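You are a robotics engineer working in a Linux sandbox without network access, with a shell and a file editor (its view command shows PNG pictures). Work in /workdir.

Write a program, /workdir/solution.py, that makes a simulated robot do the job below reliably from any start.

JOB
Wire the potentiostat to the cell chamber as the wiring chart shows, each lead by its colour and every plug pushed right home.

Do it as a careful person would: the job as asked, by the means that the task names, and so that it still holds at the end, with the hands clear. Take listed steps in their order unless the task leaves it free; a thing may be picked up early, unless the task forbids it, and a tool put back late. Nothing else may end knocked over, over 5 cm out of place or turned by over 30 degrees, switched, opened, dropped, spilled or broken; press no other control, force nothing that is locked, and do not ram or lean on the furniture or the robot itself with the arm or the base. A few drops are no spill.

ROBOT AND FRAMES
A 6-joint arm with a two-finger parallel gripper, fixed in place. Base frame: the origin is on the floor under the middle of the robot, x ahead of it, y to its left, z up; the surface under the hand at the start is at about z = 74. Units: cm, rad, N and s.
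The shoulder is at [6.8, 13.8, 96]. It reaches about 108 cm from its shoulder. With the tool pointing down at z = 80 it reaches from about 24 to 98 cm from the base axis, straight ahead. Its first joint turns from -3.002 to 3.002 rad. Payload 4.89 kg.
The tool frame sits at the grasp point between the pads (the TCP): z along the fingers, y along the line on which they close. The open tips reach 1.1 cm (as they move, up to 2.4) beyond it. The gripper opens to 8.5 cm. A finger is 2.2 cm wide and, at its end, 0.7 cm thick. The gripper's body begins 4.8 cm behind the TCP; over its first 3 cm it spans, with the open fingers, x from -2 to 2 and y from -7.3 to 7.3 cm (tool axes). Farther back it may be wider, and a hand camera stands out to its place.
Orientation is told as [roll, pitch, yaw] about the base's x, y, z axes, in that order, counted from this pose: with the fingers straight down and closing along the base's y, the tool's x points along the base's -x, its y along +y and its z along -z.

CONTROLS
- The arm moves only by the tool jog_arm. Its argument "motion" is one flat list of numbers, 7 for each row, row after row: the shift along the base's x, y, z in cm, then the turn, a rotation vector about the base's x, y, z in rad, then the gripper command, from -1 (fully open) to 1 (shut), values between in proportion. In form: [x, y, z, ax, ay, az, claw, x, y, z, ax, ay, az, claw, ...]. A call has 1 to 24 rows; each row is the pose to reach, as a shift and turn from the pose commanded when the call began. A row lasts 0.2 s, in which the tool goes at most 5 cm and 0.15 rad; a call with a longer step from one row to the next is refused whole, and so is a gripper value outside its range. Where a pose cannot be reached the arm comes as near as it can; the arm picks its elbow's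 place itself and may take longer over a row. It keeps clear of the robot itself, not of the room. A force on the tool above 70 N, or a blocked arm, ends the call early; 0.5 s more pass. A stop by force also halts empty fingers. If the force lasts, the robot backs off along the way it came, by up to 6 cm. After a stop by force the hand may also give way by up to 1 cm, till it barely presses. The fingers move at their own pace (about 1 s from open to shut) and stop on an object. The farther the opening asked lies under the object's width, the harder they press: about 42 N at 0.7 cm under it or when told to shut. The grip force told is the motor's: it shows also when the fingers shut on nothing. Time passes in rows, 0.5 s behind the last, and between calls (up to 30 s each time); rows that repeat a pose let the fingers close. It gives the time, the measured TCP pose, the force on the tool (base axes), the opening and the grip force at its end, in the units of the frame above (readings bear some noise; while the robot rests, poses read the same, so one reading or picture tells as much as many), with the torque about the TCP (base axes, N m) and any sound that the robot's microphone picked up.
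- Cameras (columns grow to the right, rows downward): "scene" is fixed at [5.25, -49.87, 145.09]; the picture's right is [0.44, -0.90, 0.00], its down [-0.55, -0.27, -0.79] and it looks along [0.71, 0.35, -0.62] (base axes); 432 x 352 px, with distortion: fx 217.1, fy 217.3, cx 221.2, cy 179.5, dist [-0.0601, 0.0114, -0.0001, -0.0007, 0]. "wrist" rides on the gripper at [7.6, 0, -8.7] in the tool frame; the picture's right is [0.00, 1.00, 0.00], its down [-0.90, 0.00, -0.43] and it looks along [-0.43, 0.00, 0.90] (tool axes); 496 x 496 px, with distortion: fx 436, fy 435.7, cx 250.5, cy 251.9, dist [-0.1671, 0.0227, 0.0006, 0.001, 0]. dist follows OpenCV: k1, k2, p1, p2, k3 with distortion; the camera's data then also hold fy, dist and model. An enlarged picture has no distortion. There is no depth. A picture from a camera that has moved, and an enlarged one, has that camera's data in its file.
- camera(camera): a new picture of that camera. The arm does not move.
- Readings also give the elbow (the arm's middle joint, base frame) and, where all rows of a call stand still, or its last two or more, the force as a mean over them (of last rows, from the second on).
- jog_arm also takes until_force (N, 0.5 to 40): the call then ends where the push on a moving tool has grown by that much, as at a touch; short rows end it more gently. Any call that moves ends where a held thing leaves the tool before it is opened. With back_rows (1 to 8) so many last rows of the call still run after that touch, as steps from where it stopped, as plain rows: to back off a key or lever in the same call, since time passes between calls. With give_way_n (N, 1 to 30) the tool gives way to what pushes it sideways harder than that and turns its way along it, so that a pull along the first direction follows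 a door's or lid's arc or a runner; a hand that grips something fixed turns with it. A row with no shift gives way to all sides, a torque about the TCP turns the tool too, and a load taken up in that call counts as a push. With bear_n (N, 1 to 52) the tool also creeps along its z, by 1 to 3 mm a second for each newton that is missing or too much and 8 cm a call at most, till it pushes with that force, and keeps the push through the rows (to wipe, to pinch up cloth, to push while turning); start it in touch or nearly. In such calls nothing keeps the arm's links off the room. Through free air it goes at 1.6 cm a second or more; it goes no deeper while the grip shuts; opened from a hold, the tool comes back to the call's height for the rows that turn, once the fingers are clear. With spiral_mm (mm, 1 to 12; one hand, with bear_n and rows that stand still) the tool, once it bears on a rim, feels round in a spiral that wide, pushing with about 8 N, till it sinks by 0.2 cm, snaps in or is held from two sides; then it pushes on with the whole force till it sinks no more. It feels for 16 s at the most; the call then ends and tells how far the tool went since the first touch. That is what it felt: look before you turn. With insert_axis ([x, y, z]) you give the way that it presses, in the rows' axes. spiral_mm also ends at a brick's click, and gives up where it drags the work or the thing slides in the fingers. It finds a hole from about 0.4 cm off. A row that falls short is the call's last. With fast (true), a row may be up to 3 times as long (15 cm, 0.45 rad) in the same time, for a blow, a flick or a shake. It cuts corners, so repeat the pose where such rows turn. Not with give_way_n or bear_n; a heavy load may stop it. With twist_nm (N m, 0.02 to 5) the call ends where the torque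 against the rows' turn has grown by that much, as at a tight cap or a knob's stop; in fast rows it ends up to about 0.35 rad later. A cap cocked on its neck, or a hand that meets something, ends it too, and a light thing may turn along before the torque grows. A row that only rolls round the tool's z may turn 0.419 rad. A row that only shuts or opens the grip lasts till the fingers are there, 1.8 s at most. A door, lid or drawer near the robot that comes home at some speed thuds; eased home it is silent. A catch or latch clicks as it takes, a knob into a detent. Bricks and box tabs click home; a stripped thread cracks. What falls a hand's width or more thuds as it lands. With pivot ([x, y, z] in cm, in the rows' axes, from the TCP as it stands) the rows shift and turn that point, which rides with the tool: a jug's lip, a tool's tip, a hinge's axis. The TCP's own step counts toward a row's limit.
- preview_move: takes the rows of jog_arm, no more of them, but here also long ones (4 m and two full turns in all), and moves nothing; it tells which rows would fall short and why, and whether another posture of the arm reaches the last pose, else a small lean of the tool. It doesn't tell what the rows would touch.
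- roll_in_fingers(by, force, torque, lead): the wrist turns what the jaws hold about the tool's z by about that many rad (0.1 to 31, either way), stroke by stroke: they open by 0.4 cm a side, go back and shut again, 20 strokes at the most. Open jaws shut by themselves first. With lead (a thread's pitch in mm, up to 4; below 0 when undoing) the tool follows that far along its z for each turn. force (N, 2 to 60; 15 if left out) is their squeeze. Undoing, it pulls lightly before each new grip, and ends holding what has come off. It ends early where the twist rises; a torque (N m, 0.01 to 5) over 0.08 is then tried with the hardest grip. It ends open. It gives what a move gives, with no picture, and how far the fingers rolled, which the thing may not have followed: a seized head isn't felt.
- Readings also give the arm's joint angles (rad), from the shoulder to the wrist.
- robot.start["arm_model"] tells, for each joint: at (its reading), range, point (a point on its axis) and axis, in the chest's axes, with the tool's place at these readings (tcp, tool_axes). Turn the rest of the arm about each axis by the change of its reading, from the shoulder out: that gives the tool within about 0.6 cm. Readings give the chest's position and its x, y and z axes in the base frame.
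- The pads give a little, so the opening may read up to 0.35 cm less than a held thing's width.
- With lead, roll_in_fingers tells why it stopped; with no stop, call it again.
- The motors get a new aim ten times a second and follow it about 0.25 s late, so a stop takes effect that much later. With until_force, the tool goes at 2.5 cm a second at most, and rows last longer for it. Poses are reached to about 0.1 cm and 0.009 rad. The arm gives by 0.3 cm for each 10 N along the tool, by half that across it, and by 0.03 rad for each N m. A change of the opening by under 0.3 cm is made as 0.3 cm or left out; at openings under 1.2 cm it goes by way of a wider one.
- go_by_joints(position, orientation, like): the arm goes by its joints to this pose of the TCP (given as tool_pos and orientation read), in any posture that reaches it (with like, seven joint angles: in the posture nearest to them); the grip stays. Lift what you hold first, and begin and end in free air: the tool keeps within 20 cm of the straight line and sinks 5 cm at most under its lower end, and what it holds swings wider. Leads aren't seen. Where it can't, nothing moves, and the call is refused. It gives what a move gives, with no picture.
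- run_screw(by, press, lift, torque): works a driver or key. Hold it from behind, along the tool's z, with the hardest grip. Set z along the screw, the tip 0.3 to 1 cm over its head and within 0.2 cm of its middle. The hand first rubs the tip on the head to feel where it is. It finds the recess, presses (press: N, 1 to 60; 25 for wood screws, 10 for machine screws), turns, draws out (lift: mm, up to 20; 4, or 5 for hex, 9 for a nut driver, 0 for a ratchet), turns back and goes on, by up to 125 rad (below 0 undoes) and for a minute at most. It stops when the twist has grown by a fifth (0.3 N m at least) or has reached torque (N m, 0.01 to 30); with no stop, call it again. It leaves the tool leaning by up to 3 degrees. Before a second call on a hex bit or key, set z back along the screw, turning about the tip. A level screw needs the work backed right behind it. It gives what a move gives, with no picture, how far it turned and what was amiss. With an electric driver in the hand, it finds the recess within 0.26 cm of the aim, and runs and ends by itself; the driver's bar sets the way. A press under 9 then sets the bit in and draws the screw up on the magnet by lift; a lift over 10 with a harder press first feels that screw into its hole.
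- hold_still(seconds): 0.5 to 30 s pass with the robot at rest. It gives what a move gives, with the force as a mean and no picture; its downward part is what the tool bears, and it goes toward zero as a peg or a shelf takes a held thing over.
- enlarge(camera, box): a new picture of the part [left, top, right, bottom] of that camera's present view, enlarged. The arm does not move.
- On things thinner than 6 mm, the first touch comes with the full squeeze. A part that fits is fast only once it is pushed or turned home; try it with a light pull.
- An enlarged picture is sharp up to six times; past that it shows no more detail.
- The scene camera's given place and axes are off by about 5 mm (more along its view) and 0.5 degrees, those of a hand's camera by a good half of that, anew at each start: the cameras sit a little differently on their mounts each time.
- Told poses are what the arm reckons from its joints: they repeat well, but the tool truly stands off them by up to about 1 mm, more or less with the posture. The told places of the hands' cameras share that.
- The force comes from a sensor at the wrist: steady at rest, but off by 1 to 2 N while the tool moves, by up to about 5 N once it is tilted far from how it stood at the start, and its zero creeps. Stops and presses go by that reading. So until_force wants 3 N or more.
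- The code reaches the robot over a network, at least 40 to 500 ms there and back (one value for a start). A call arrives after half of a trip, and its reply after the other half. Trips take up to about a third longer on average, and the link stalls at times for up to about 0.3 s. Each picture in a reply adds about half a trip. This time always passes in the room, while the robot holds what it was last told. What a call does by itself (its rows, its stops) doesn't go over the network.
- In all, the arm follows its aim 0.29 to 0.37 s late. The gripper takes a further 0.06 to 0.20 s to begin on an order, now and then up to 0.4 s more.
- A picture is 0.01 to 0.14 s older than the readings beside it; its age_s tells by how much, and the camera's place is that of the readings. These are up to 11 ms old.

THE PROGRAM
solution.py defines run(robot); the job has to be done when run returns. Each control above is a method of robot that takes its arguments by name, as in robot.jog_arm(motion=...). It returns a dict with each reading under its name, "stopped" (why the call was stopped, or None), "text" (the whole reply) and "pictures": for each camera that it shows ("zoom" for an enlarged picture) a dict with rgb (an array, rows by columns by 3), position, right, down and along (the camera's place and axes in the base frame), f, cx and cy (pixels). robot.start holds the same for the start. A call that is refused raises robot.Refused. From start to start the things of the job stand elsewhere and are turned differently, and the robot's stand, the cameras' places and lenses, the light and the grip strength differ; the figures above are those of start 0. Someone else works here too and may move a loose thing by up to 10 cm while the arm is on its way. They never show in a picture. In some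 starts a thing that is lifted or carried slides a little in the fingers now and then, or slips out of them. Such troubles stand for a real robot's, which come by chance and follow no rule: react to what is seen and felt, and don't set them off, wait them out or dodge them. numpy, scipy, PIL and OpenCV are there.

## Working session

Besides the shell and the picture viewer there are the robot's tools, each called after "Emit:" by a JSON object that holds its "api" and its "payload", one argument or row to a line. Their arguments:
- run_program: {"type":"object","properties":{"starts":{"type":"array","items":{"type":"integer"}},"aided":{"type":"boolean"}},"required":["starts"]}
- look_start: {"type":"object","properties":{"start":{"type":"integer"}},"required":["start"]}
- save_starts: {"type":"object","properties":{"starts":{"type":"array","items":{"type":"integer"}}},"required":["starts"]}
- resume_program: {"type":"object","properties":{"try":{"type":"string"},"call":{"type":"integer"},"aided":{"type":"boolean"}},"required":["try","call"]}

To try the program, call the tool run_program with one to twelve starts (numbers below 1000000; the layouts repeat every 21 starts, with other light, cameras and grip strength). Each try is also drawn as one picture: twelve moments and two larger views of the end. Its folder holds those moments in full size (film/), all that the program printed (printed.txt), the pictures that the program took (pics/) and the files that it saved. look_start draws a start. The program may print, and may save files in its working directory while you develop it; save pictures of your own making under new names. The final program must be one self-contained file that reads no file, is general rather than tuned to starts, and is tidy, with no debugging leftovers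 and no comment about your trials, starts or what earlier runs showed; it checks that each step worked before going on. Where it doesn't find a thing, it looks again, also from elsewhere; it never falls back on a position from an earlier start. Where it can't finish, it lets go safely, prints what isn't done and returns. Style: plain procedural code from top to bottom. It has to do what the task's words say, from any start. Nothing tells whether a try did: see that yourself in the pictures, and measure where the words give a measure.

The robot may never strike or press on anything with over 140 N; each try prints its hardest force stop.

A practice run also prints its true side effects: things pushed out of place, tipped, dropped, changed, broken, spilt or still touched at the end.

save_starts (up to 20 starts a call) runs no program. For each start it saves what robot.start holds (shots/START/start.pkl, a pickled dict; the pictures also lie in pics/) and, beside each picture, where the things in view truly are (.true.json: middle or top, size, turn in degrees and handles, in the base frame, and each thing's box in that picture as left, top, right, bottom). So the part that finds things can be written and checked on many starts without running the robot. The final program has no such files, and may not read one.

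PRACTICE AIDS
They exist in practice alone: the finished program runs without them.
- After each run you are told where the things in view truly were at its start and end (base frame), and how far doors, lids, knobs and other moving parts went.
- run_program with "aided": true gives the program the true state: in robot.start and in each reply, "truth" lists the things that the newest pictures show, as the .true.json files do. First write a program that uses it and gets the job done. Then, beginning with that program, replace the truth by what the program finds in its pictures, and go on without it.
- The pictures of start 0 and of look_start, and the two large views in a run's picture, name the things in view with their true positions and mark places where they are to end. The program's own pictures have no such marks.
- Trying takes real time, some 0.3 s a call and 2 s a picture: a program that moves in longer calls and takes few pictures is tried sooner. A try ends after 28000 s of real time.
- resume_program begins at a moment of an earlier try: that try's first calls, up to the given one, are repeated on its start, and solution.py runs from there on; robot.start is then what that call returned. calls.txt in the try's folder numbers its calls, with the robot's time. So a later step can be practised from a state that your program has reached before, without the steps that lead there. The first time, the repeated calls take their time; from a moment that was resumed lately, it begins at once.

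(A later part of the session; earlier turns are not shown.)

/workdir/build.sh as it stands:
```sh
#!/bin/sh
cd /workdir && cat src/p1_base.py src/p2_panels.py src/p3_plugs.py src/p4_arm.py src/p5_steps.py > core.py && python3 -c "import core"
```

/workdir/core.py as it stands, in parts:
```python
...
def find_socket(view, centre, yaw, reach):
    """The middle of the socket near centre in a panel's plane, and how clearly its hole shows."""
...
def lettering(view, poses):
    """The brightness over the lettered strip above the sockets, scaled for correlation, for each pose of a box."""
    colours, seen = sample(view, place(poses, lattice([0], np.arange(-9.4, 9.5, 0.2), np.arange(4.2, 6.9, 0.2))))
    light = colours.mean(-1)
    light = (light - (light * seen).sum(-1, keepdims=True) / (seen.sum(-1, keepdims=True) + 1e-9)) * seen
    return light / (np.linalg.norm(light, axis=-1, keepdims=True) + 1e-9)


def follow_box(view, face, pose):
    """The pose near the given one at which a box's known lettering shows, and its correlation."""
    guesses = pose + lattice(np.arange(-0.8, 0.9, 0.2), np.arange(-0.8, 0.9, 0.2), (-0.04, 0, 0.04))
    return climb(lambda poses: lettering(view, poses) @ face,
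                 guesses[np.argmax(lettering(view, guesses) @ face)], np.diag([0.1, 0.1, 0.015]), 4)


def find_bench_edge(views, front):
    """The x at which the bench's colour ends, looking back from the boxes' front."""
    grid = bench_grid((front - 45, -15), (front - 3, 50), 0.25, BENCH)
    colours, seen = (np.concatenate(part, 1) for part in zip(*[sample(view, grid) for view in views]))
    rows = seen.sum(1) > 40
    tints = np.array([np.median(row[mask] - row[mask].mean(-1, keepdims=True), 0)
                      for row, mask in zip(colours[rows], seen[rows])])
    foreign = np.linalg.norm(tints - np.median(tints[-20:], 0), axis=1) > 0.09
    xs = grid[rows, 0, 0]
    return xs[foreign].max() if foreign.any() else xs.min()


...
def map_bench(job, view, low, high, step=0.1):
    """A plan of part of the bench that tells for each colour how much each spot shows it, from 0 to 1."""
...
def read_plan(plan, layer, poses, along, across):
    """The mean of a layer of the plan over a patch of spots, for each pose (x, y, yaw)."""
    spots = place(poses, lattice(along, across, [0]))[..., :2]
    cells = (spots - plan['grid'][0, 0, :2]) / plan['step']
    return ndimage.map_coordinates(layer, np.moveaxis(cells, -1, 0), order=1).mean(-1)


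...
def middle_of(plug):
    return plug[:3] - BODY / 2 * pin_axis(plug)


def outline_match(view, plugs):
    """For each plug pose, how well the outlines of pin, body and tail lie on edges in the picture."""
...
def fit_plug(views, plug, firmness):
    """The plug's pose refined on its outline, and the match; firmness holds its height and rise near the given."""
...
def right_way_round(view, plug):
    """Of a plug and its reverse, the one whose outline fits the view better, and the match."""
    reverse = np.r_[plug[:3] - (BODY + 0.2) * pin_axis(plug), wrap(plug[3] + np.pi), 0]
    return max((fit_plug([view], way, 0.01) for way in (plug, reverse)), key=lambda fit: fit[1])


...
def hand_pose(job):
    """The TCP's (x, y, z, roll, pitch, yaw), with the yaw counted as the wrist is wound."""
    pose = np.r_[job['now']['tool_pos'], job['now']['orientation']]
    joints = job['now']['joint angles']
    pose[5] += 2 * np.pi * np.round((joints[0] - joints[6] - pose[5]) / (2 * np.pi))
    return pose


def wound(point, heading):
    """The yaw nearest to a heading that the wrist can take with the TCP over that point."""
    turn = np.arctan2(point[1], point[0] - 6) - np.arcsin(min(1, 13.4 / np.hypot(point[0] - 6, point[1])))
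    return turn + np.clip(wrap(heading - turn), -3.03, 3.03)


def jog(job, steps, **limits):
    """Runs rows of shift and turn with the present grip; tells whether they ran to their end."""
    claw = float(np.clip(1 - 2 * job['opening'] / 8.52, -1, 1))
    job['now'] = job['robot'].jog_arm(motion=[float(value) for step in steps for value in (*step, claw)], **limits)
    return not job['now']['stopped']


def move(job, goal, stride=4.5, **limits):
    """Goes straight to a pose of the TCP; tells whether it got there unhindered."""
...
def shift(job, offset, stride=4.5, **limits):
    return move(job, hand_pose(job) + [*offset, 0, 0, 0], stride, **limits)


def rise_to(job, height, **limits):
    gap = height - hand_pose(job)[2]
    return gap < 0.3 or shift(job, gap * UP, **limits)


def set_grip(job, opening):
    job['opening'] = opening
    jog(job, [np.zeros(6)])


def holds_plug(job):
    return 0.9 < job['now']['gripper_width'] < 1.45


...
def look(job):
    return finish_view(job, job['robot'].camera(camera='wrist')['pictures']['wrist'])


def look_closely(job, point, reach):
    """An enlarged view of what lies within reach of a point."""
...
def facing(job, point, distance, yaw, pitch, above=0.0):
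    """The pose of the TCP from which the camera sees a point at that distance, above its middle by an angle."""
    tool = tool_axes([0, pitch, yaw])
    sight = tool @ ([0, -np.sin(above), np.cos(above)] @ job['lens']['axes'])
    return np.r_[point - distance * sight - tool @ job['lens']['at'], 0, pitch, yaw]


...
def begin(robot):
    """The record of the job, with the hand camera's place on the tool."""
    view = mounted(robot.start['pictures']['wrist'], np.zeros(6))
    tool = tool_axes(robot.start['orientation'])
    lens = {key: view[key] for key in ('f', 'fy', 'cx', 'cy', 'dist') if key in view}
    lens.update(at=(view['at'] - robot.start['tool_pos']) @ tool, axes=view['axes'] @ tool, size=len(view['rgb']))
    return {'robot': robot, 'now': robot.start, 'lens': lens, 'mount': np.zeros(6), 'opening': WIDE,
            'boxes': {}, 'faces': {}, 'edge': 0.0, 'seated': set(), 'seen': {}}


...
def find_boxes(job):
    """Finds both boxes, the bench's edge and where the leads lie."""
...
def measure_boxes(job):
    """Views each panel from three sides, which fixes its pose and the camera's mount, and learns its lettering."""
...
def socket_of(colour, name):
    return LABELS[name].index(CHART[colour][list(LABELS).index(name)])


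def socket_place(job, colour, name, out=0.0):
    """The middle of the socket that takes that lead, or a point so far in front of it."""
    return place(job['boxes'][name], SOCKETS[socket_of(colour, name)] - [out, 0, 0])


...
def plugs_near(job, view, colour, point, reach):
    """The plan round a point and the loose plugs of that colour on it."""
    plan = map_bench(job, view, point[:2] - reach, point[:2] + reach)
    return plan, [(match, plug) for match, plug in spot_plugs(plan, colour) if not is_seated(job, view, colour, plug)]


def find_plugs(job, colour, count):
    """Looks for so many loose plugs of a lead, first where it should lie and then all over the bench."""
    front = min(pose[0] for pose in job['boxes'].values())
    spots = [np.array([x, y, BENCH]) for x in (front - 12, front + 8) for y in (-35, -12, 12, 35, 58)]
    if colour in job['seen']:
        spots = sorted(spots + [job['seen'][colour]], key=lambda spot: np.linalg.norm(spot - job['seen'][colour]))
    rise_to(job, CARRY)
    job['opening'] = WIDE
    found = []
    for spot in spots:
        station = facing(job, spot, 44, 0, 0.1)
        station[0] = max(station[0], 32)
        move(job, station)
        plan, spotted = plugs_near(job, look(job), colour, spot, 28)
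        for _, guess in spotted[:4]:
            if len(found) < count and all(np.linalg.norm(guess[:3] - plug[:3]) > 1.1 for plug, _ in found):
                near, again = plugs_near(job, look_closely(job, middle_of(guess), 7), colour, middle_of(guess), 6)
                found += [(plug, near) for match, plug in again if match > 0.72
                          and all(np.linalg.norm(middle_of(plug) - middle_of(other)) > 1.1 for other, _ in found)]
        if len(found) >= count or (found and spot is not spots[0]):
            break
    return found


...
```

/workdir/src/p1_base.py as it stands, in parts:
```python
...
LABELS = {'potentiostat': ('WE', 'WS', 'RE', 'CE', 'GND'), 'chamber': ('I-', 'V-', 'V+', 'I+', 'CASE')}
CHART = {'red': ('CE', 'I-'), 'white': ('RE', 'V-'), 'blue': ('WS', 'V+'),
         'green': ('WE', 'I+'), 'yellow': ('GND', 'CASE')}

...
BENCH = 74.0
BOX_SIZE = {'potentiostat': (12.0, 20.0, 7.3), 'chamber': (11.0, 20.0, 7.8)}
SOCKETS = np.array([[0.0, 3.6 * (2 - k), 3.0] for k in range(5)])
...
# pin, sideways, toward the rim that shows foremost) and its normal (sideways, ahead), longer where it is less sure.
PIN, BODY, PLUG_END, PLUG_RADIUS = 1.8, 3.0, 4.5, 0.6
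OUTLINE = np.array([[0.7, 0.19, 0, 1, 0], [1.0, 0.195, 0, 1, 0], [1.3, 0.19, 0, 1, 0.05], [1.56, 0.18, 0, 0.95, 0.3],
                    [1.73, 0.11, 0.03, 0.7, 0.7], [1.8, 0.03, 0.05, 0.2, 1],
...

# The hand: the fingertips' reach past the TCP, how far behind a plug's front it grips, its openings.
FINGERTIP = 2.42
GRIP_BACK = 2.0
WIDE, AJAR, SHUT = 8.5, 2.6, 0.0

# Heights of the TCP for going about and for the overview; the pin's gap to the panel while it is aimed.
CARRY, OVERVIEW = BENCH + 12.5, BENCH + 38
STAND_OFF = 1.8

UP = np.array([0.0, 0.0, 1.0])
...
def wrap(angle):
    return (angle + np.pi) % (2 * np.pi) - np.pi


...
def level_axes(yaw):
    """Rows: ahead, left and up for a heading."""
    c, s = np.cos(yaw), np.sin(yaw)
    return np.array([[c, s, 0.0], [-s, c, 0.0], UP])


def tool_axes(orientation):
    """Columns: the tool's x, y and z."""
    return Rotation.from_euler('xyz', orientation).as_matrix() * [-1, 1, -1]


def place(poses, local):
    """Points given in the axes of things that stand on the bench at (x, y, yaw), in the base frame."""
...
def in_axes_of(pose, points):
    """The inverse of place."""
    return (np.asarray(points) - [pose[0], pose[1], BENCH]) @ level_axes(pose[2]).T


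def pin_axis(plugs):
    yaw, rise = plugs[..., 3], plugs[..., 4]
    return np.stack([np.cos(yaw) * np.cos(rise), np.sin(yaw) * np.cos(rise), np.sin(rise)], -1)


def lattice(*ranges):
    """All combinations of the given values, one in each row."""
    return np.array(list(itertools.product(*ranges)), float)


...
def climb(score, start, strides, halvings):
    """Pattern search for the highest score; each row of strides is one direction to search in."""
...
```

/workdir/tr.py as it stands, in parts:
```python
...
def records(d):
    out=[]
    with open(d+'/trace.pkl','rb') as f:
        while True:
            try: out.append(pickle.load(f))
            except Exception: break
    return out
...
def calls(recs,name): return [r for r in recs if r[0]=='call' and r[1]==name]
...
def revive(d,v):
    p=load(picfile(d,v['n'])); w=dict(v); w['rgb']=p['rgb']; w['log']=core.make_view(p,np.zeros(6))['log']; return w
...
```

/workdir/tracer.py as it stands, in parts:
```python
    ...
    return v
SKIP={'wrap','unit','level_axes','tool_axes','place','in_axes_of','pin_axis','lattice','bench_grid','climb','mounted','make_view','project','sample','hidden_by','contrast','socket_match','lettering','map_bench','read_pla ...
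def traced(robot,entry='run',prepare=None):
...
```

```bash
cd /workdir; python3 - <<'E'
import re
p='src/p1_base.py'; s=open(p).read()
s=s.replace("""CHART = {'red': ('CE', 'I-'), 'white': ('RE', 'V-'), 'blue': ('WS', 'V+'),
         'green': ('WE', 'I+'), 'yellow': ('GND', 'CASE')}""","""CHART = {'yellow': ('GND', 'CASE'), 'red': ('CE', 'I-'), 'white': ('RE', 'V-'),
         'blue': ('WS', 'V+'), 'green': ('WE', 'I+')}""")
s=s.replace("""PIN, BODY, PLUG_END, PLUG_RADIUS = 1.8, 3.0, 4.5, 0.6
""","""PIN, BODY, PLUG_END, PLUG_RADIUS = 1.8, 3.0, 4.5, 0.6
""")
s=s.replace("""# The hand: the fingertips' reach past the TCP, how far behind a plug's front it grips, its openings.
FINGERTIP = 2.42
GRIP_BACK = 2.0
WIDE, AJAR, SHUT = 8.5, 2.6, 0.0

# Heights of the TCP for going about and for the overview; the pin's gap to the panel while it is aimed.
CARRY, OVERVIEW = BENCH + 12.5, BENCH + 38
STAND_OFF = 1.8
""","""# The hand: the fingertips' reach past the TCP, where the TCP is behind and above a plug's front, the openings.
FINGERTIP = 2.42
GRIP_BACK, GRIP_ABOVE = 2.0, 2.0
WIDE, AJAR, SHUT = 8.5, 2.5, 0.0

# Heights of the TCP for going about, for the overview and for a lead to hang free; how far a lead hangs down.
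CARRY, OVERVIEW, HOIST = BENCH + 12.5, BENCH + 38, BENCH + 60
HANG = 52.0

# The pin's gap to the panel while it is aimed.
STAND_OFF = 1.8
""")
open(p,'w').write(s)

p='src/p2_panels.py'; s=open(p).read()
a=s.index('def follow_box'); b=s.index('def find_bench_edge')
s=s[:a]+'''def follow_box(view, face, pose, reach):
    """The pose within reach of the given one at which a box's known lettering shows, and its correlation."""
    steps = np.arange(-reach, reach + 0.01, 0.3)
    guesses = pose + lattice(steps, steps, np.arange(-reach, reach + 0.01, max(reach / 8, 0.9)) / 22)
    likeness = np.concatenate([lettering(view, part) @ face for part in np.array_split(guesses, len(steps) ** 2 // 20)])
    return max((climb(lambda poses: lettering(view, poses) @ face, guess, np.diag([0.1, 0.1, 0.015]), 4)
                for guess in guesses[np.argsort(-likeness)[:3]]), key=lambda fit: fit[1])


'''+s[b:]
open(p,'w').write(s)

p='src/p4_arm.py'; s=open(p).read()
s=s.replace("""    return not job['now']['stopped']
""","""    job['snapped'] |= 'snap' in str(job['now'].get('heard'))
    return not job['now']['stopped']
""")
open(p,'w').write(s)

p='src/p5_steps.py'; s=open(p).read()
s=s.replace("""'boxes': {}, 'faces': {}, 'edge': 0.0, 'seated': set(), 'seen': {}}""","""'boxes': {}, 'faces': {}, 'edge': 0.0, 'seated': set(), 'seen': {}, 'snapped': False}""")
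a=s.index('def find_plugs')
s=s[:a]+'''def plugs_in_close_view(job, view, colour, point):
    """The plan round a point and the loose plugs on it that both colour and outline bear out."""
    plan, spotted = plugs_near(job, view, colour, point, 6)
    fits = [(match, *right_way_round(view, plug)) for match, plug in spotted if match > 0.6]
    return plan, [plug for match, plug, outline in fits if outline > 0.45 and match + outline > 1.32]


def front_of_boxes(job):
    return min(place(pose, [0, side, 0])[0] for pose in job['boxes'].values() for side in (-10, 10))


def find_plugs(job, colour, count):
    """Looks for so many loose plugs of a lead, first where it should lie and then all over the bench."""
    front = front_of_boxes(job)
    spots = [np.array([x, y, BENCH]) for x in (front - 10, front + 12) for y in (-35, -12, 12, 35, 58)]
    if colour in job['seen']:
        spots = sorted(spots + [job['seen'][colour]], key=lambda spot: np.linalg.norm(spot - job['seen'][colour]))
    rise_to(job, CARRY)
    job['opening'] = WIDE
    found = []
    for spot in spots:
        station = facing(job, spot, 44, 0, 0.1)
        station[0] = max(station[0], 32)
        move(job, station)
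        for _, guess in plugs_near(job, look(job), colour, spot, 28)[1][:4]:
            if len(found) < count and all(np.linalg.norm(guess[:3] - plug[:3]) > 1.1 for plug, _ in found):
                point = middle_of(guess)
                plan, plugs = plugs_in_close_view(job, look_closely(job, point, 7), colour, point)
                found += [(plug, plan) for plug in plugs
                          if all(np.linalg.norm(middle_of(plug) - middle_of(other)) > 1.1 for other, _ in found)]
        if len(found) >= count or (found and spot is not spots[0]):
            break
    return found


def grip_pose(plug):
    point = plug[:3] - GRIP_BACK * pin_axis(plug)
    return np.array([*point[:2], max(point[2], BENCH + PLUG_RADIUS) + GRIP_ABOVE, 0, 0, wound(point, plug[3])])


def room_for_hand(job, pose):
    """How far the hand, down at that pose, stays from the boxes and the seated plugs; below 0 it would touch."""
    room = np.inf
    for name, box in job['boxes'].items():
        depth, width, _ = BOX_SIZE[name]
        blocks = [((depth / 2, 0), (depth / 2, width / 2), (2.0, 5.5))]
        blocks += [((-PLUG_END / 2, SOCKETS[socket_of(colour, name), 1]), (PLUG_END / 2, PLUG_RADIUS), (1.1, 2.3))
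                   for colour, where in job['seated'] if where == name]
        for middle, half, (along, across) in blocks:
            hand = place(pose[[0, 1, 5]], lattice(np.linspace(-along, along, 5), np.linspace(-across, across, 11), [0]))
            room = min(room, (np.abs(in_axes_of(box, hand)[:, :2] - middle) - half).max(-1).min())
    return room


def clutter(plan, plug):
    """How much cord lies where the fingers would come down, from 0 to 1."""
    cords = np.max([plan[colour] for colour in CHART], 0)
    along = np.linspace(-1.2, 1.2, 9) - GRIP_BACK
    return sum(read_plan(plan, cords, plug[[0, 1, 3]], along, side * np.linspace(1.0, 2.0, 5)) for side in (-1, 1)) / 2


def best_plug(job, found, failed):
    """The plug that is easiest to take, unless a try at that place has failed already."""
    def cost(entry):
        plug, plan = entry
        pose = grip_pose(plug)
        return (10 * (room_for_hand(job, pose) < 0) + 8 * clutter(plan, plug) + 3 * abs(wrap(pose[5] - plug[3]))
                + 4 * sum(np.linalg.norm(plug[:3] - other[:3]) < 2 for other in failed))
    return min(found, key=cost)[0]


def take_plug(job, colour, plug):
    """Views a plug from close by and grips it; gives its pose in the hand (ahead, left, up, yaw, rise) or None."""
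    job['opening'] = AJAR
    for _ in range(3):
        hover, views = grip_pose(plug), []
        hover[2] = CARRY
        for aside in (5, 0):
            move(job, hover + [*(aside * level_axes(hover[5])[1] + aside / 5 * UP), 0, 0, 0])
            views.append(look_closely(job, middle_of(plug), 5.5))
        plan, plugs = plugs_in_close_view(job, views[-1], colour, middle_of(plug))
        if not plugs:
            return None
        before, plug = plug, min(plugs, key=lambda entry: np.linalg.norm(middle_of(entry) - middle_of(plug)))
        if np.linalg.norm(plug[:3] - before[:3]) < 1.5 and abs(wrap(plug[3] - before[3])) < 0.3:
            break
    plug, _ = fit_plug(views, plug, 0.0005)
    if plug[2] < BENCH + PLUG_RADIUS + 0.25 and abs(plug[4]) < 0.06:
        plug, _ = fit_plug(views, np.r_[plug[:2], BENCH + PLUG_RADIUS, plug[3], 0], 0.03)
    pose = grip_pose(plug)
    if room_for_hand(job, pose) < 0:
        return None
    pose[2] = max(pose[2], BENCH + FINGERTIP + (0.4 if clutter(plan, plug) > 0.04 else 0.18))
    move(job, np.r_[pose[:2], BENCH + 11, pose[3:]])
    if not move(job, pose, 0.5, until_force=8) and hand_pose(job)[2] > pose[2] + 0.3:
        return None
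    set_grip(job, SHUT)
    if not holds_plug(job):
        set_grip(job, AJAR)
        return None
    offset = level_axes(pose[5]) @ (plug[:3] - hand_pose(job)[:3])
    return np.array([offset[0], 0, offset[2] - 0.08, 0, plug[4]])


# ---------------------------------------------------------------- bringing a plug to its socket

def carry(job, way, stride, **limits):
    """Goes through the poses; tells whether nothing held the lead back and the plug is still in the hand."""
    return all(move(job, pose, stride, **limits) and holds_plug(job) for pose in way)


def vantage(job, colour, name):
    """The pose from which the camera sees the lettering round a socket."""
    return facing(job, socket_place(job, colour, name), 25, job['boxes'][name][2], -0.7, 0.14)


def hoist(job):
    """Draws the whole lead out toward the robot and up, till it hangs clear of the boxes and the other leads."""
    here = hand_pose(job)
    x = min(max(here[0] - 12, job['edge'] + 7), front_of_boxes(job) - 8)
    reach = np.sqrt(max(68 ** 2 - (x - 6) ** 2, 400))
    way = [np.r_[here[:2], here[2] + 2, here[3:]], np.r_[x, here[1], CARRY + 4, here[3:]],
           np.r_[x, np.clip(here[1], -reach, reach), HOIST, here[3:]]]
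    return carry(job, way, 2, until_force=8)


def landing_spot(job, colour, socket, side):
    """A clear spot for the hanging plug: on that side of the socket, well off the boxes and the bench's edge."""
    front, y = front_of_boxes(job), hand_pose(job)[1]
    plan = map_bench(job, look(job), (job['edge'], y - 30), (front, y + 30), 0.2)
    cords = ndimage.gaussian_filter(np.max([plan[other] for other in CHART if other != colour], 0), 3 / plan['step'])
    spots = plan['grid']
    cost = (40 * cords + ~plan['seen'] + np.abs(np.linalg.norm(spots - socket, axis=-1) - 35) / 8
            + 2 * (side * (spots[..., 1] - socket[1]) < 0) + np.maximum(job['edge'] + 9 - spots[..., 0], 0)
            + np.maximum(spots[..., 0] + 11 - front, 0) / 3)
    return spots.reshape(-1, 3)[np.argmin(cost)]


def lay_out(job, colour, name):
    """Lands the free plug of the hanging lead on the other box's side and pays the cord out toward the socket."""
    socket, goal = socket_place(job, colour, name, PLUG_END), vantage(job, colour, name)
    side = np.sign(sum(pose[1] - job['boxes'][name][1] for pose in job['boxes'].values()))
    lane = (job['edge'] + front_of_boxes(job)) / 2
    if not carry(job, [[lane, socket[1] + 28 * side, HOIST, 0, 0, goal[5]]], 2.5):
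        return False
    spot = job['seen'][colour] = landing_spot(job, colour, socket, side)
    above = spot[:2] + 4 * level_axes(goal[5])[0, :2]
    taut = np.sqrt(max((HANG - 4) ** 2 - np.sum((goal[:2] - above) ** 2), 400))
    way = [[*above, HOIST], [*above, BENCH + HANG - 1], [*goal[:2], BENCH + taut], goal[:3]]
    return carry(job, [np.r_[point, 0, 0, goal[5]] for point in way], 2)


def bring_over(job, colour, name):
    """Brings the second plug of a lead along the front of the boxes to its socket."""
    here, goal = hand_pose(job), vantage(job, colour, name)
    way = [np.r_[here[:2], here[2] + 2, here[3:]], np.r_[min(here[0], front_of_boxes(job) - 5), here[1], CARRY, here[3:]],
           np.r_[goal[:3], 0, 0, goal[5]]]
    return carry(job, way, 2, until_force=8)


def put_down(job, colour):
    """Lays a held plug on the bench in front of the boxes and takes the hand away."""
    if holds_plug(job):
        here = hand_pose(job)
        spot = np.r_[min(max(here[0], job['edge'] + 7), front_of_boxes(job) - 10), here[1]]
        move(job, np.r_[spot, min(max(here[2], BENCH + 6), CARRY), 0, 0, here[5]], 2, until_force=12)
        move(job, np.r_[hand_pose(job)[:2], BENCH + FINGERTIP + 0.6, 0, 0, here[5]], 1, until_force=5)
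        job['seen'][colour] = np.r_[hand_pose(job)[:2], BENCH]
    let_go(job)


def let_go(job):
    set_grip(job, AJAR)
    rise_to(job, CARRY)


# ---------------------------------------------------------------- plugging in

def check_box(job, name):
    """Follows a box's pose by its lettering, from farther back if it has moved; tells whether it was seen."""
    pose, likeness = follow_box(look(job), job['faces'][name], job['boxes'][name], 0.9)
    if likeness < 0.45:
        middle = place(job['boxes'][name], SOCKETS[2] + UP)
        move(job, facing(job, middle, 36, job['boxes'][name][2], -0.45, 0.1), 2, until_force=12)
        pose, likeness = follow_box(look(job), job['faces'][name], job['boxes'][name], 10.5)
    if likeness > 0.45:
        job['boxes'][name] = pose
    return likeness > 0.45


def plug_in_hand(pose, held):
    """The held plug's pose with the TCP at that pose."""
    axes = (tool_axes(pose[3:]) * [-1, 1, -1]).T
    return np.r_[pose[:3] + held[:3] @ axes, pose[5] + held[3], held[4] - pose[4]]


def hold_of(pose, plug):
    """The inverse of plug_in_hand."""
    axes = (tool_axes(pose[3:]) * [-1, 1, -1]).T
    return np.r_[axes @ (plug[:3] - pose[:3]), plug[3] - pose[5], plug[4] + pose[4]]


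def pin_tip(pose, held):
    plug = plug_in_hand(pose, held)
    return plug[:3] + PIN * pin_axis(plug)


def aimed(held, point, yaw):
    """The pose of the TCP that puts the held plug's tip at a point, leaning where the plug is clearly askew."""
    lean = np.clip(held[4], -0.3, 0.15) * (abs(held[4]) > 0.05)
    pose = np.array([0, 0, 0, 0, lean - 0.006, yaw])
    return np.r_[point - pin_tip(pose, held), pose[3:]]


def sight_pin(job, colour, name, held):
    """From one view of both: the plug's pose in the hand and its socket's middle, or None for what isn't seen."""
    box, pose = job['boxes'][name], hand_pose(job)
    plug = plug_in_hand(pose, held)
    view = look_closely(job, plug[:3], 4.2)
    slides = lattice(np.arange(-1.2, 1.3, 0.12), np.arange(-0.5, 0.51, 0.05))
    slid = np.array([plug_in_hand(pose, held + [along + GRIP_BACK * (np.cos(tilt) - 1), 0, GRIP_BACK * np.sin(tilt),
                                                0, tilt]) for along, tilt in slides])
    plug, match = fit_plug([view], plug, 0.01)
    other, other_match = fit_plug([view], slid[np.argmax(outline_match(view, slid))], 0.01)
    if other_match > match + 0.08:
        plug, match = other, other_match
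    socket, clarity = find_socket(view, socket_place(job, colour, name), box[2], 0.5)
    socket = view['at'] + (socket - view['at']) * (BENCH + SOCKETS[0, 2] - view['at'][2]) / (socket - view['at'])[2]
    return hold_of(pose, plug) if match > 0.35 else None, socket if clarity > 0.2 else None


def push(job, inward, distance, force):
    """Creeps along the socket's axis till the force is reached."""
    count = int(np.clip(np.ceil(distance / 0.1), 1, 24))
    jog(job, [[*inward * distance * (row + 1) / count, 0, 0, 0] for row in range(count)], until_force=force)


def start_pin(job, held, socket, yaw):
    """Gets the pin into the hole, feeling for it where it meets the rim; gives the plug's pose in the hand or None."""
    inward = level_axes(yaw)[0]
    for _ in range(3):
        for _ in range(2):
            move(job, aimed(held, socket - 0.4 * inward, yaw), 0.5, until_force=9)
        push(job, inward, PIN + 0.9, 9)
        depth = (pin_tip(hand_pose(job), held) - socket) @ inward
        if job['snapped'] or depth > 0.95:
            return held
        touch = hand_pose(job)[:3]
        jog(job, [np.zeros(6)] * 3, bear_n=10, spiral_mm=6, insert_axis=inward.tolist())
        # A touch that comes early or late shows how far the plug was misjudged along the line of sight.
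        held = held + np.clip(0.1 - depth, -0.8, 0.8) * np.array([1, 0, -0.94, 0, 0])
        if job['snapped'] or (hand_pose(job)[:3] - touch) @ inward > 0.5:
            return held
        shift(job, -1.5 * inward, 0.5)
    return None


def push_home(job, held, socket, yaw):
    """Straightens the hand about the started pin and pushes, harder the second time; gives how far it is still out."""
    inward = level_axes(yaw)[0]
    for force in (18, 25):
        if not job['snapped']:
            move(job, aimed(held, pin_tip(hand_pose(job), held), yaw), 0.5)
            push(job, inward, PIN - (pin_tip(hand_pose(job), held) - socket) @ inward + force / 25, force)
    return PIN - (pin_tip(hand_pose(job), held) - socket) @ inward


def press_again(job, socket, yaw, out):
    """Takes a new, straight grip on a plug that stands so far out of its socket; gives whether it was there."""
    held, inward = np.array([GRIP_BACK, 0, -GRIP_ABOVE, 0, 0]), level_axes(yaw)[0]
    pose = aimed(held, socket + (PIN - max(out, 0)) * inward, yaw)
    let_go(job)
    move(job, np.r_[pose[:2], CARRY, pose[3:]])
    move(job, pose, 0.5, until_force=8)
    set_grip(job, SHUT)
    if not holds_plug(job):
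        return False
    job['snapped'] = False
    push_home(job, held, socket, yaw)
    return True


def insert(job, colour, name, held):
    """Aims the held plug at its socket and pushes it in; tells whether it sits there."""
    if not (carry(job, [vantage(job, colour, name)], 2, until_force=10) and check_box(job, name)):
        return False
    yaw = job['boxes'][name][2]
    inward = level_axes(yaw)[0]
    goal = aimed(held, socket_place(job, colour, name, STAND_OFF), yaw)
    if not (carry(job, [goal + [*(6 * UP - 1.5 * inward), 0, 0, 0]], 2.5) and carry(job, [goal], 0.5, until_force=6)):
        return False
    held, socket = sight_pin(job, colour, name, held)
    if held is None:
        return False
    socket = socket_place(job, colour, name) if socket is None else socket
    job['snapped'] = False
    held = start_pin(job, held, socket, yaw)
    if held is None:
        return False
    out = push_home(job, held, socket, yaw)
    return job['snapped'] or press_again(job, socket, yaw, out)


def wire_lead(job, colour):
    """Plugs in the loose ends of a lead, the far box first so that the other end stays on its own side."""
    failed = []
    for _ in range(7):
        open_ends = [name for name in LABELS if (colour, name) not in job['seated']]
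        found = open_ends and find_plugs(job, colour, len(open_ends))
        if not found:
            return
        plug = best_plug(job, found, failed)
        job['seen'][colour] = middle_of(plug)
        name = max(open_ends, key=lambda name: np.linalg.norm(socket_place(job, colour, name) - plug[:3]))
        held = take_plug(job, colour, plug)
        brought = held is not None and (hoist(job) and lay_out(job, colour, name) if len(open_ends) == 2
                                        else bring_over(job, colour, name))
        if brought and insert(job, colour, name, held):
            job['seated'].add((colour, name))
            let_go(job)
        else:
            failed.append(plug)
            put_down(job, colour)


# ---------------------------------------------------------------- checking the work

def seating(job, view, colour, name):
    """How far a plug stands out of its socket in the view, or None if it isn't seen there."""
    yaw = job['boxes'][name][2]
    outs = np.arange(-0.4, PIN, 0.05)
    plugs = np.array([[*socket_place(job, colour, name, out), yaw, 0] for out in outs])
    matches = outline_match(view, plugs)
    return outs[np.argmax(matches)] if matches.max() > 0.3 else None


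def inspect(job, name):
    """For each lead, how far its plug stands out of this box."""
    rise_to(job, CARRY)
    job['opening'] = WIDE
    middle = place(job['boxes'][name], SOCKETS[2] - [1, 0, 0])
    move(job, facing(job, middle, 26, job['boxes'][name][2], -0.3, 0.1))
    check_box(job, name)
    view = look_closely(job, middle, 9.5)
    return {colour: seating(job, view, colour, name) for colour in CHART}


def run(robot):
    job = begin(robot)
    if not (find_boxes(job) and measure_boxes(job)):
        print('Not done: the boxes were not found.')
        return
    for colour in CHART:
        wire_lead(job, colour)
    print(len(job['seated']), [inspect(job, name) for name in LABELS])
    rise_to(job, OVERVIEW)
'''
open(p,'w').write(s)
E
sed -i "s/'box_gap','across_axes'/'front_of_boxes','vantage','pin_tip','carry','let_go'/" tracer.py
./build.sh && python3 - <<'E'
import sys,time; sys.path.insert(0,'/workdir')
import core,tr,numpy as np
d='runs/010_start3'; recs=tr.records(d)
for r in tr.calls(recs,'follow_box')[:3]:
    v=tr.revive(d,r[4][0]); t=time.time(); a=core.follow_box(v,r[4][1],r[4][2],0.9); t1=time.time()-t
    print(r[5],a,t1)
t=time.time(); print(core.follow_box(v,r[4][1],r[4][2]+[4.1,-6.3,0.22],10.5),time.time()-t)
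E
```

```text
[array([ 6.93509291e+01, -2.23958881e+00,  2.43982359e-02]), np.float64(0.7815134204231322)] (array([ 6.93509291e+01, -2.23958881e+00,  2.47391450e-02]), np.float64(0.7817792739354072)) 0.13960003852844238
[array([7.23581181e+01, 2.10351944e+01, 2.68663426e-05]), np.float64(0.9623787049209951)] (array([ 7.23581181e+01,  2.10351944e+01, -3.14042748e-04]), np.float64(0.9624401596519294)) 0.11335611343383789
[array([ 7.23331181e+01,  2.10726944e+01, -1.84813366e-03]), np.float64(0.9312226270310431)] (array([ 7.23331181e+01,  2.10726944e+01, -1.50722457e-03]), np.float64(0.9313634991342442)) 0.12310481071472168
(array([ 7.23331181e+01,  2.10726944e+01, -2.00406385e-04]), np.float64(0.9313085466255484)) 12.785014152526855
```

Emit:
{"api": "run_program", "payload": {
  "starts": [1,5,6,12],
  "aided": true
}}

```text
start 1: the program ran to its end; ended at 1014 s after 379 calls; force stops 0; side effects: none; picture: runs/011_start1/film.png
truly, at the start (base frame, cm): yellow lead middle [71.6, 54.7, 74.2]; yellow plug middle [59.3, 63.9, 74.6], turned -118.0 degrees; yellow plug middle [57.2, 60.0, 74.6], turned -118.0 degrees; blue lead middle [64.5, 48.9, 74.2]; blue plug middle [49.8, 53.4, 74.6], turned -99.0 degrees; blue plug middle [49.1, 49.0, 74.6], turned -99.0 degrees; red lead middle [70.8, 32.0, 74.2]; red plug middle [55.4, 33.0, 74.6], turned -85.0 degrees; red plug middle [55.8, 28.6, 74.6], turned -85.0 degrees; white lead middle [66.0, -20.7, 74.2]; white plug middle [55.6, -9.4, 74.6], turned -129.0 degrees; white plug middle [52.8, -12.8, 74.6], turned -129.0 degrees; green lead middle [55.1, -2.5, 74.2]; green plug middle [41.7, -10.1, 74.6], turned -52.0 degrees; green plug middle [44.4, -13.6, 74.6], turned -52.0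 degrees; cell chamber middle [71.9, 2.6, 77.9], turned -99.0 degrees
truly, at the end (base frame, cm): yellow lead middle [51.2, 7.6, 74.9]; yellow plug middle [64.4, -3.4, 77.0], turned 81.0 degrees; yellow plug middle [65.9, 18.6, 77.0], turned 105.0 degrees; blue lead middle [50.8, 14.8, 75.4]; blue plug middle [65.7, 3.6, 77.0], turned 81.0 degrees; blue plug middle [63.1, 29.1, 77.0], turned 105.0 degrees; red lead middle [51.4, 15.6, 74.8]; red plug middle [66.9, 10.7, 77.0], turned 81.0 degrees; red plug middle [64.9, 22.1, 77.0], turned 105.0 degrees; white lead middle [56.7, 12.4, 75.5]; white plug middle [64.0, 25.6, 77.0], turned 105.0 degrees; white plug middle [66.3, 7.2, 77.0], turned 81.0 degrees; green lead middle [53.1, 15.1, 76.9]; green plug middle [62.1, 32.6, 77.0], turned 105.0 degrees; green plug middle [65.1, 0.1, 77.0], turned -99.0 degrees; cell chamber middle [71.9, 2.6, 77.9], turned -99.0 degrees
10 [{'yellow': np.float64(-0.20000000000000007), 'red': np.float64(-0.0500000000000001), 'white': np.float64(-0.10000000000000009), 'blue': np.float64(-0.10000000000000009), 'green': np.float64(-0.4)}, {'yellow': np.float64(-1.1102230246251565e-16), 'red': np.float64(-0.10000000000000009), 'white': np.float64(-0.0500000000000001), 'blue': np.float64(-0.10000000000000009), 'green': np.float64(-0.0500000000000001)}]

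start 5: the program ran to its end; ended at 1215 s after 509 calls; force stops 0; side effects: none; picture: runs/011_start5/film.png
truly, at the start (base frame, cm): yellow lead middle [79.0, 55.1, 74.2]; yellow plug middle [63.6, 54.5, 74.6], turned -80.0 degrees; yellow plug middle [64.4, 50.2, 74.6], turned -80.0 degrees; blue lead middle [62.2, 48.7, 74.2]; blue plug middle [46.9, 48.4, 74.6], turned -55.0 degrees; blue plug middle [49.5, 44.9, 74.6], turned -55.0 degrees; red lead middle [72.3, 35.6, 74.2]; red plug middle [57.6, 33.2, 74.6], turned -82.0 degrees; red plug middle [58.2, 28.9, 74.6], turned -82.0 degrees; white lead middle [60.1, -14.1, 74.6]; white plug middle [51.9, -4.7, 74.6], turned -66.0 degrees; white plug middle [53.7, -8.7, 74.6], turned -66.0 degrees; green lead middle [62.8, -14.5, 74.2]; green plug middle [47.7, -17.5, 74.6], turned -70.0 degrees; green plug middle [49.2, -21.6, 74.6], turned -70.0 degrees; cell chamber middle [66.7, -2.6, 77.9], turned -106.0 degrees
truly, at the end (base frame, cm): yellow lead middle [48.1, 3.1, 76.5]; yellow plug middle [64.8, 13.3, 77.0], turned 94.0 degrees; yellow plug middle [58.1, -7.6, 77.0], turned -108.0 degrees; blue lead middle [53.9, 11.9, 76.5]; blue plug middle [64.1, 24.1, 77.0], turned -86.0 degrees; blue plug middle [60.4, -0.8, 77.0], turned 72.0 degrees; red lead middle [49.0, 10.4, 75.1]; red plug middle [62.6, 6.1, 77.0], turned 72.0 degrees; red plug middle [64.6, 16.9, 77.0], turned 94.0 degrees; white lead middle [51.3, -7.6, 74.5]; white plug middle [45.9, -2.7, 74.7], turned -79.0 degrees; white plug middle [43.4, -2.5, 74.7], turned -59.0 degrees; green lead middle [66.2, -18.8, 74.8]; green plug middle [60.1, -13.3, 75.5], turned 89.0 degrees; green plug middle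 [46.8, -20.7, 74.7], turned -61.0 degrees; cell chamber middle [66.4, -2.7, 77.9], turned -108.0 degrees
6 [{'yellow': np.float64(-0.20000000000000007), 'red': np.float64(-0.15000000000000008), 'white': None, 'blue': np.float64(-0.15000000000000008), 'green': np.float64(-0.4)}, {'yellow': np.float64(0.1499999999999998), 'red': np.float64(-0.0500000000000001), 'white': np.float64(0.9999999999999997), 'blue': np.float64(-0.0500000000000001), 'green': np.float64(0.9999999999999997)}]

start 6: the program ran to its end; ended at 809 s after 319 calls; force stops 0; side effects: none; picture: runs/011_start6/film.png
truly, at the start (base frame, cm): yellow lead middle [68.2, 58.6, 74.2]; yellow plug middle [53.2, 55.0, 74.6], turned -68.0 degrees; yellow plug middle [54.8, 50.9, 74.6], turned -68.0 degrees; blue lead middle [60.7, 42.0, 74.2]; blue plug middle [47.3, 49.4, 74.6], turned -111.0 degrees; blue plug middle [45.7, 45.3, 74.6], turned -111.0 degrees; red lead middle [49.4, 21.6, 74.2]; red plug middle [39.0, 32.9, 74.6], turned -129.0 degrees; red plug middle [36.2, 29.5, 74.6], turned -129.0 degrees; white lead middle [67.7, -23.0, 74.2]; white plug middle [53.7, -16.9, 74.6], turned -107.0 degrees; white plug middle [52.5, -20.8, 74.6], turned -100.0 degrees; green lead middle [51.5, -25.9, 74.2]; green plug middle [36.2, -24.7, 74.6], turned -86.0 degrees; green plug middle [36.5, -29.1, 74.6], turned -86.0 degrees; cell chamber middle [63.6, -1.9, 77.9], turned -94.0 degrees
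truly, at the end (base frame, cm): yellow lead middle [46.2, 3.1, 75.1]; yellow plug middle [59.9, 14.3, 77.0], turned 103.0 degrees; yellow plug middle [56.9, -8.7, 77.0], turned 86.0 degrees; blue lead middle [43.8, 10.8, 75.3]; blue plug middle [57.3, -1.5, 77.0], turned 86.0 degrees; blue plug middle [57.5, 24.9, 77.0], turned 103.0 degrees; red lead middle [43.9, 9.7, 75.9]; red plug middle [57.8, 5.7, 77.0], turned 86.0 degrees; red plug middle [59.1, 17.9, 77.0], turned -77.0 degrees; white lead middle [47.5, 9.9, 76.1]; white plug middle [58.3, 21.4, 77.0], turned 103.0 degrees; white plug middle [57.6, 2.1, 77.0], turned -94.0 degrees; green lead middle [44.8, 11.0, 76.3]; green plug middle [56.7, 28.4, 77.0], turned 103.0 degrees; green plug middle [57.1, -5.1, 77.0], turned -94.0 degrees; cell chamber middle [63.6, -1.9, 77.9], turned -94.0 degrees
10 [{'yellow': np.float64(-0.30000000000000004), 'red': np.float64(-0.10000000000000009), 'white': np.float64(-0.15000000000000008), 'blue': np.float64(-0.15000000000000008), 'green': np.float64(-0.15000000000000008)}, {'yellow': np.float64(-0.0500000000000001), 'red': np.float64(-0.0500000000000001), 'white': np.float64(-0.0500000000000001), 'blue': np.float64(-0.10000000000000009), 'green': np.float64(-0.10000000000000009)}]

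start 12: the program ran to its end; ended at 864 s after 387 calls; force stops 0; side effects: none; picture: runs/011_start12/film.png
truly, at the start (base frame, cm): yellow lead middle [61.8, 58.1, 74.2]; yellow plug middle [46.4, 57.5, 74.6], turned -96.0 degrees; blue lead middle [64.6, 39.4, 74.2]; blue plug middle [49.5, 42.2, 74.6], turned -92.0 degrees; blue plug middle [49.3, 37.8, 74.6], turned -92.0 degrees; red lead middle [51.2, 30.6, 74.2]; red plug middle [39.8, 40.8, 74.6], turned -124.0 degrees; red plug middle [37.3, 37.2, 74.6], turned -124.0 degrees; white lead middle [47.8, -19.2, 74.2]; white plug middle [36.2, -9.1, 74.6], turned -123.0 degrees; white plug middle [33.8, -12.8, 74.6], turned -123.0 degrees; green lead middle [64.9, -31.0, 74.3]; green plug middle [52.2, -22.3, 74.6], turned -116.0 degrees; green plug middle [50.2, -26.3, 74.6], turned -116.0 degrees; potentiostat middle [61.7, 25.5, 77.6], turned -94.0 degrees; cell chamber middle [57.4, 1.9, 77.9], turned -116.0 degrees
truly, at the end (base frame, cm): yellow lead middle [41.7, 10.7, 75.7]; yellow plug middle [54.8, 19.0, 77.0], turned -97.0 degrees; yellow plug middle [48.7, -1.8, 77.0], turned 64.0 degrees; blue lead middle [40.5, 19.2, 76.4]; blue plug middle [51.6, 4.9, 77.0], turned 64.0 degrees; blue plug middle [56.0, 29.8, 77.0], turned -96.0 degrees; red lead middle [40.6, 17.5, 75.5]; red plug middle [55.0, 11.1, 77.0], turned 64.0 degrees; red plug middle [55.2, 22.6, 77.0], turned -96.0 degrees; white lead middle [40.5, 20.6, 75.3]; white plug middle [53.5, 7.9, 77.0], turned 64.0 degrees; white plug middle [55.6, 26.2, 77.0], turned 83.0 degrees; green lead middle [36.7, 25.4, 75.4]; green plug middle [31.6, 4.1, 74.7], turned 174.0 degrees; cell chamber middle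 [57.5, 1.9, 77.9], turned -116.0 degrees; potentiostat middle [62.3, 25.4, 77.6], turned -97.0 degrees
9 [{'yellow': np.float64(-0.20000000000000007), 'red': np.float64(-0.10000000000000009), 'white': np.float64(-0.15000000000000008), 'blue': np.float64(-0.15000000000000008), 'green': np.float64(-0.4)}, {'yellow': np.float64(-1.1102230246251565e-16), 'red': np.float64(-0.10000000000000009), 'white': np.float64(-0.0500000000000001), 'blue': np.float64(0.2499999999999999), 'green': None}]
```

```bash
cd /workdir; cat > summ.py <<'E'
"""compact step summary"""
import sys,re
for d in sys.argv[1:]:
    print('==',d); line=''
    for l in open(d+'/log.txt'):
        t=l.strip()
        m=re.match(r'#(\d+) ',t)
        if m: n=m.group(1)
        if t.startswith('> wire_lead'): print(line); line=t[13:-1].upper()+':'
        elif t.startswith('> find_plugs'): line+=f' |#{n}'
        elif t.startswith('< find_plugs'): line+=' found%d'%t.count('plan')
        elif re.match(r'< (take_plug|hoist|lay_out|bring_over|check_box|start_pin|insert|press_again|free_\w+|clear_\w+|pull_\w+|draw_\w+) ',t):
            k=t.split()[1]; bad=t.endswith(('False','None'))
            if bad: line+=f' !{k}#{n}'
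            elif k not in('take_plug','lay_out','check_box','start_pin'): line+=' '+k
        elif 'spiral_mm' in t: line+=' spiral'
        elif t.startswith('> push_home'): line+=' p'
        elif 'until_force' in t and re.search(r"'(18|25)'",t): line+='+'
        elif t.startswith('> put_down'): line+=' putdown'
        if 'HEARD' in t: line+='('+t.split('HEARD')[1].strip()[:12]+')'
        if t.startswith(('PRINT','Traceback')): line+='\n'+t[:150]
    print(line)
E
python3 summ.py runs/011_start*
```

```text
== runs/011_start1

YELLOW: |#20 found2 !hoist#34 putdown |#39 found2 !hoist#54 putdown |#59 found2 hoist spiral p+(snap) insert |#93 found1 bring_over p++(snap) insert
RED: |#120 found2 hoist p+(snap) insert |#154 found1 bring_over p+(snap) insert
WHITE: |#179 found2 !hoist#191 putdown |#195 found2 hoist p+(snap) insert |#229 found1 bring_over p++(snap) insert
BLUE: |#256 found2 hoist p+(snap) insert |#290 found1 bring_over p+(snap) insert
GREEN: |#315 found2 hoist p+(snap) insert |#347 found1 bring_over p+(snap) insert
PRINT 10 [{'yellow': np.float64(-0.20000000000000007), 'red': np.float64(-0.0500000000000001), 'white': np.float64(-0.10000000000000009), 'blue': np.f
== runs/011_start12

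YELLOW: |#20 found2 hoist spiral p++ p+(snap) press_again insert |#64 found1 bring_over p+(snap) insert
RED: |#89 found2 hoist p+(snap) insert |#122 found1 bring_over p+(snap) insert
WHITE: |#147 found2 hoist p+(snap) insert |#181 found1 bring_over p+(snap) insert
BLUE: |#206 found2 hoist spiral p++ p++ press_again insert |#252 found1 bring_over p+(snap) insert
GREEN: |#277 found2 hoist spiral p++(snap) insert |#314 found1 !take_plug#323 putdown |#325 found1 !take_plug#334 putdown |#336 found1 !take_plug#345 putdown |#347 found1 !take_plug#356 putdown |#358 found1 !take_plug#367 putdown |#369 found1 !take_plug#378 putdown
PRINT 9 [{'yellow': np.float64(-0.20000000000000007), 'red': np.float64(-0.10000000000000009), 'white': np.float64(-0.15000000000000008), 'blue': np.f
== runs/011_start5

YELLOW: |#20 found2 !hoist#35 putdown |#40 found2 !hoist#55 putdown |#60 found2 !hoist#75 putdown |#80 found2 !hoist#95 putdown |#100 found2 hoist spiral p++ p+(snap) press_again insert |#143 found1 bring_over p+(snap) insert
RED: |#168 found2 hoist p+(snap) insert |#203 found1 bring_over p+(snap) insert
WHITE: |#228 found2 !hoist#241 putdown |#245 found2 !take_plug#254 putdown |#256 found2 !take_plug#266 putdown |#268 found2 !take_plug#278 putdown |#280 found2 !take_plug#290 putdown |#292 found2 !take_plug#302 putdown |#304 found2 !take_plug#313 putdown
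BLUE: |#315 found2 hoist p+(snap) insert |#347 found1 bring_over p+(snap) insert
GREEN: |#372 found2 !hoist#386 putdown |#390 found2 !hoist#405 putdown |#409 found2 !hoist#425 putdown |#429 found2 !hoist#445 putdown |#449 found2 !take_plug#459 putdown |#460 found2 !hoist#476 putdown |#480 found1 !hoist#498 putdown
PRINT 6 [{'yellow': np.float64(-0.20000000000000007), 'red': np.float64(-0.15000000000000008), 'white': None, 'blue': np.float64(-0.15000000000000008)
== runs/011_start6

YELLOW: |#20 found2 hoist p+(snap) insert |#54 found1 bring_over p+(snap) insert
RED: |#79 found2 hoist p+(snap) insert |#111 found1 bring_over p+(snap) insert
WHITE: |#136 found2 hoist p+(snap) insert |#170 found1 bring_over p+(snap) insert
BLUE: |#195 found2 hoist p+(snap) insert |#228 found1 bring_over p+(snap) insert
GREEN: |#253 found2 hoist p+(snap) insert |#287 found1 bring_over p+(snap) insert
PRINT 10 [{'yellow': np.float64(-0.30000000000000004), 'red': np.float64(-0.10000000000000009), 'white': np.float64(-0.15000000000000008), 'blue': np.
```

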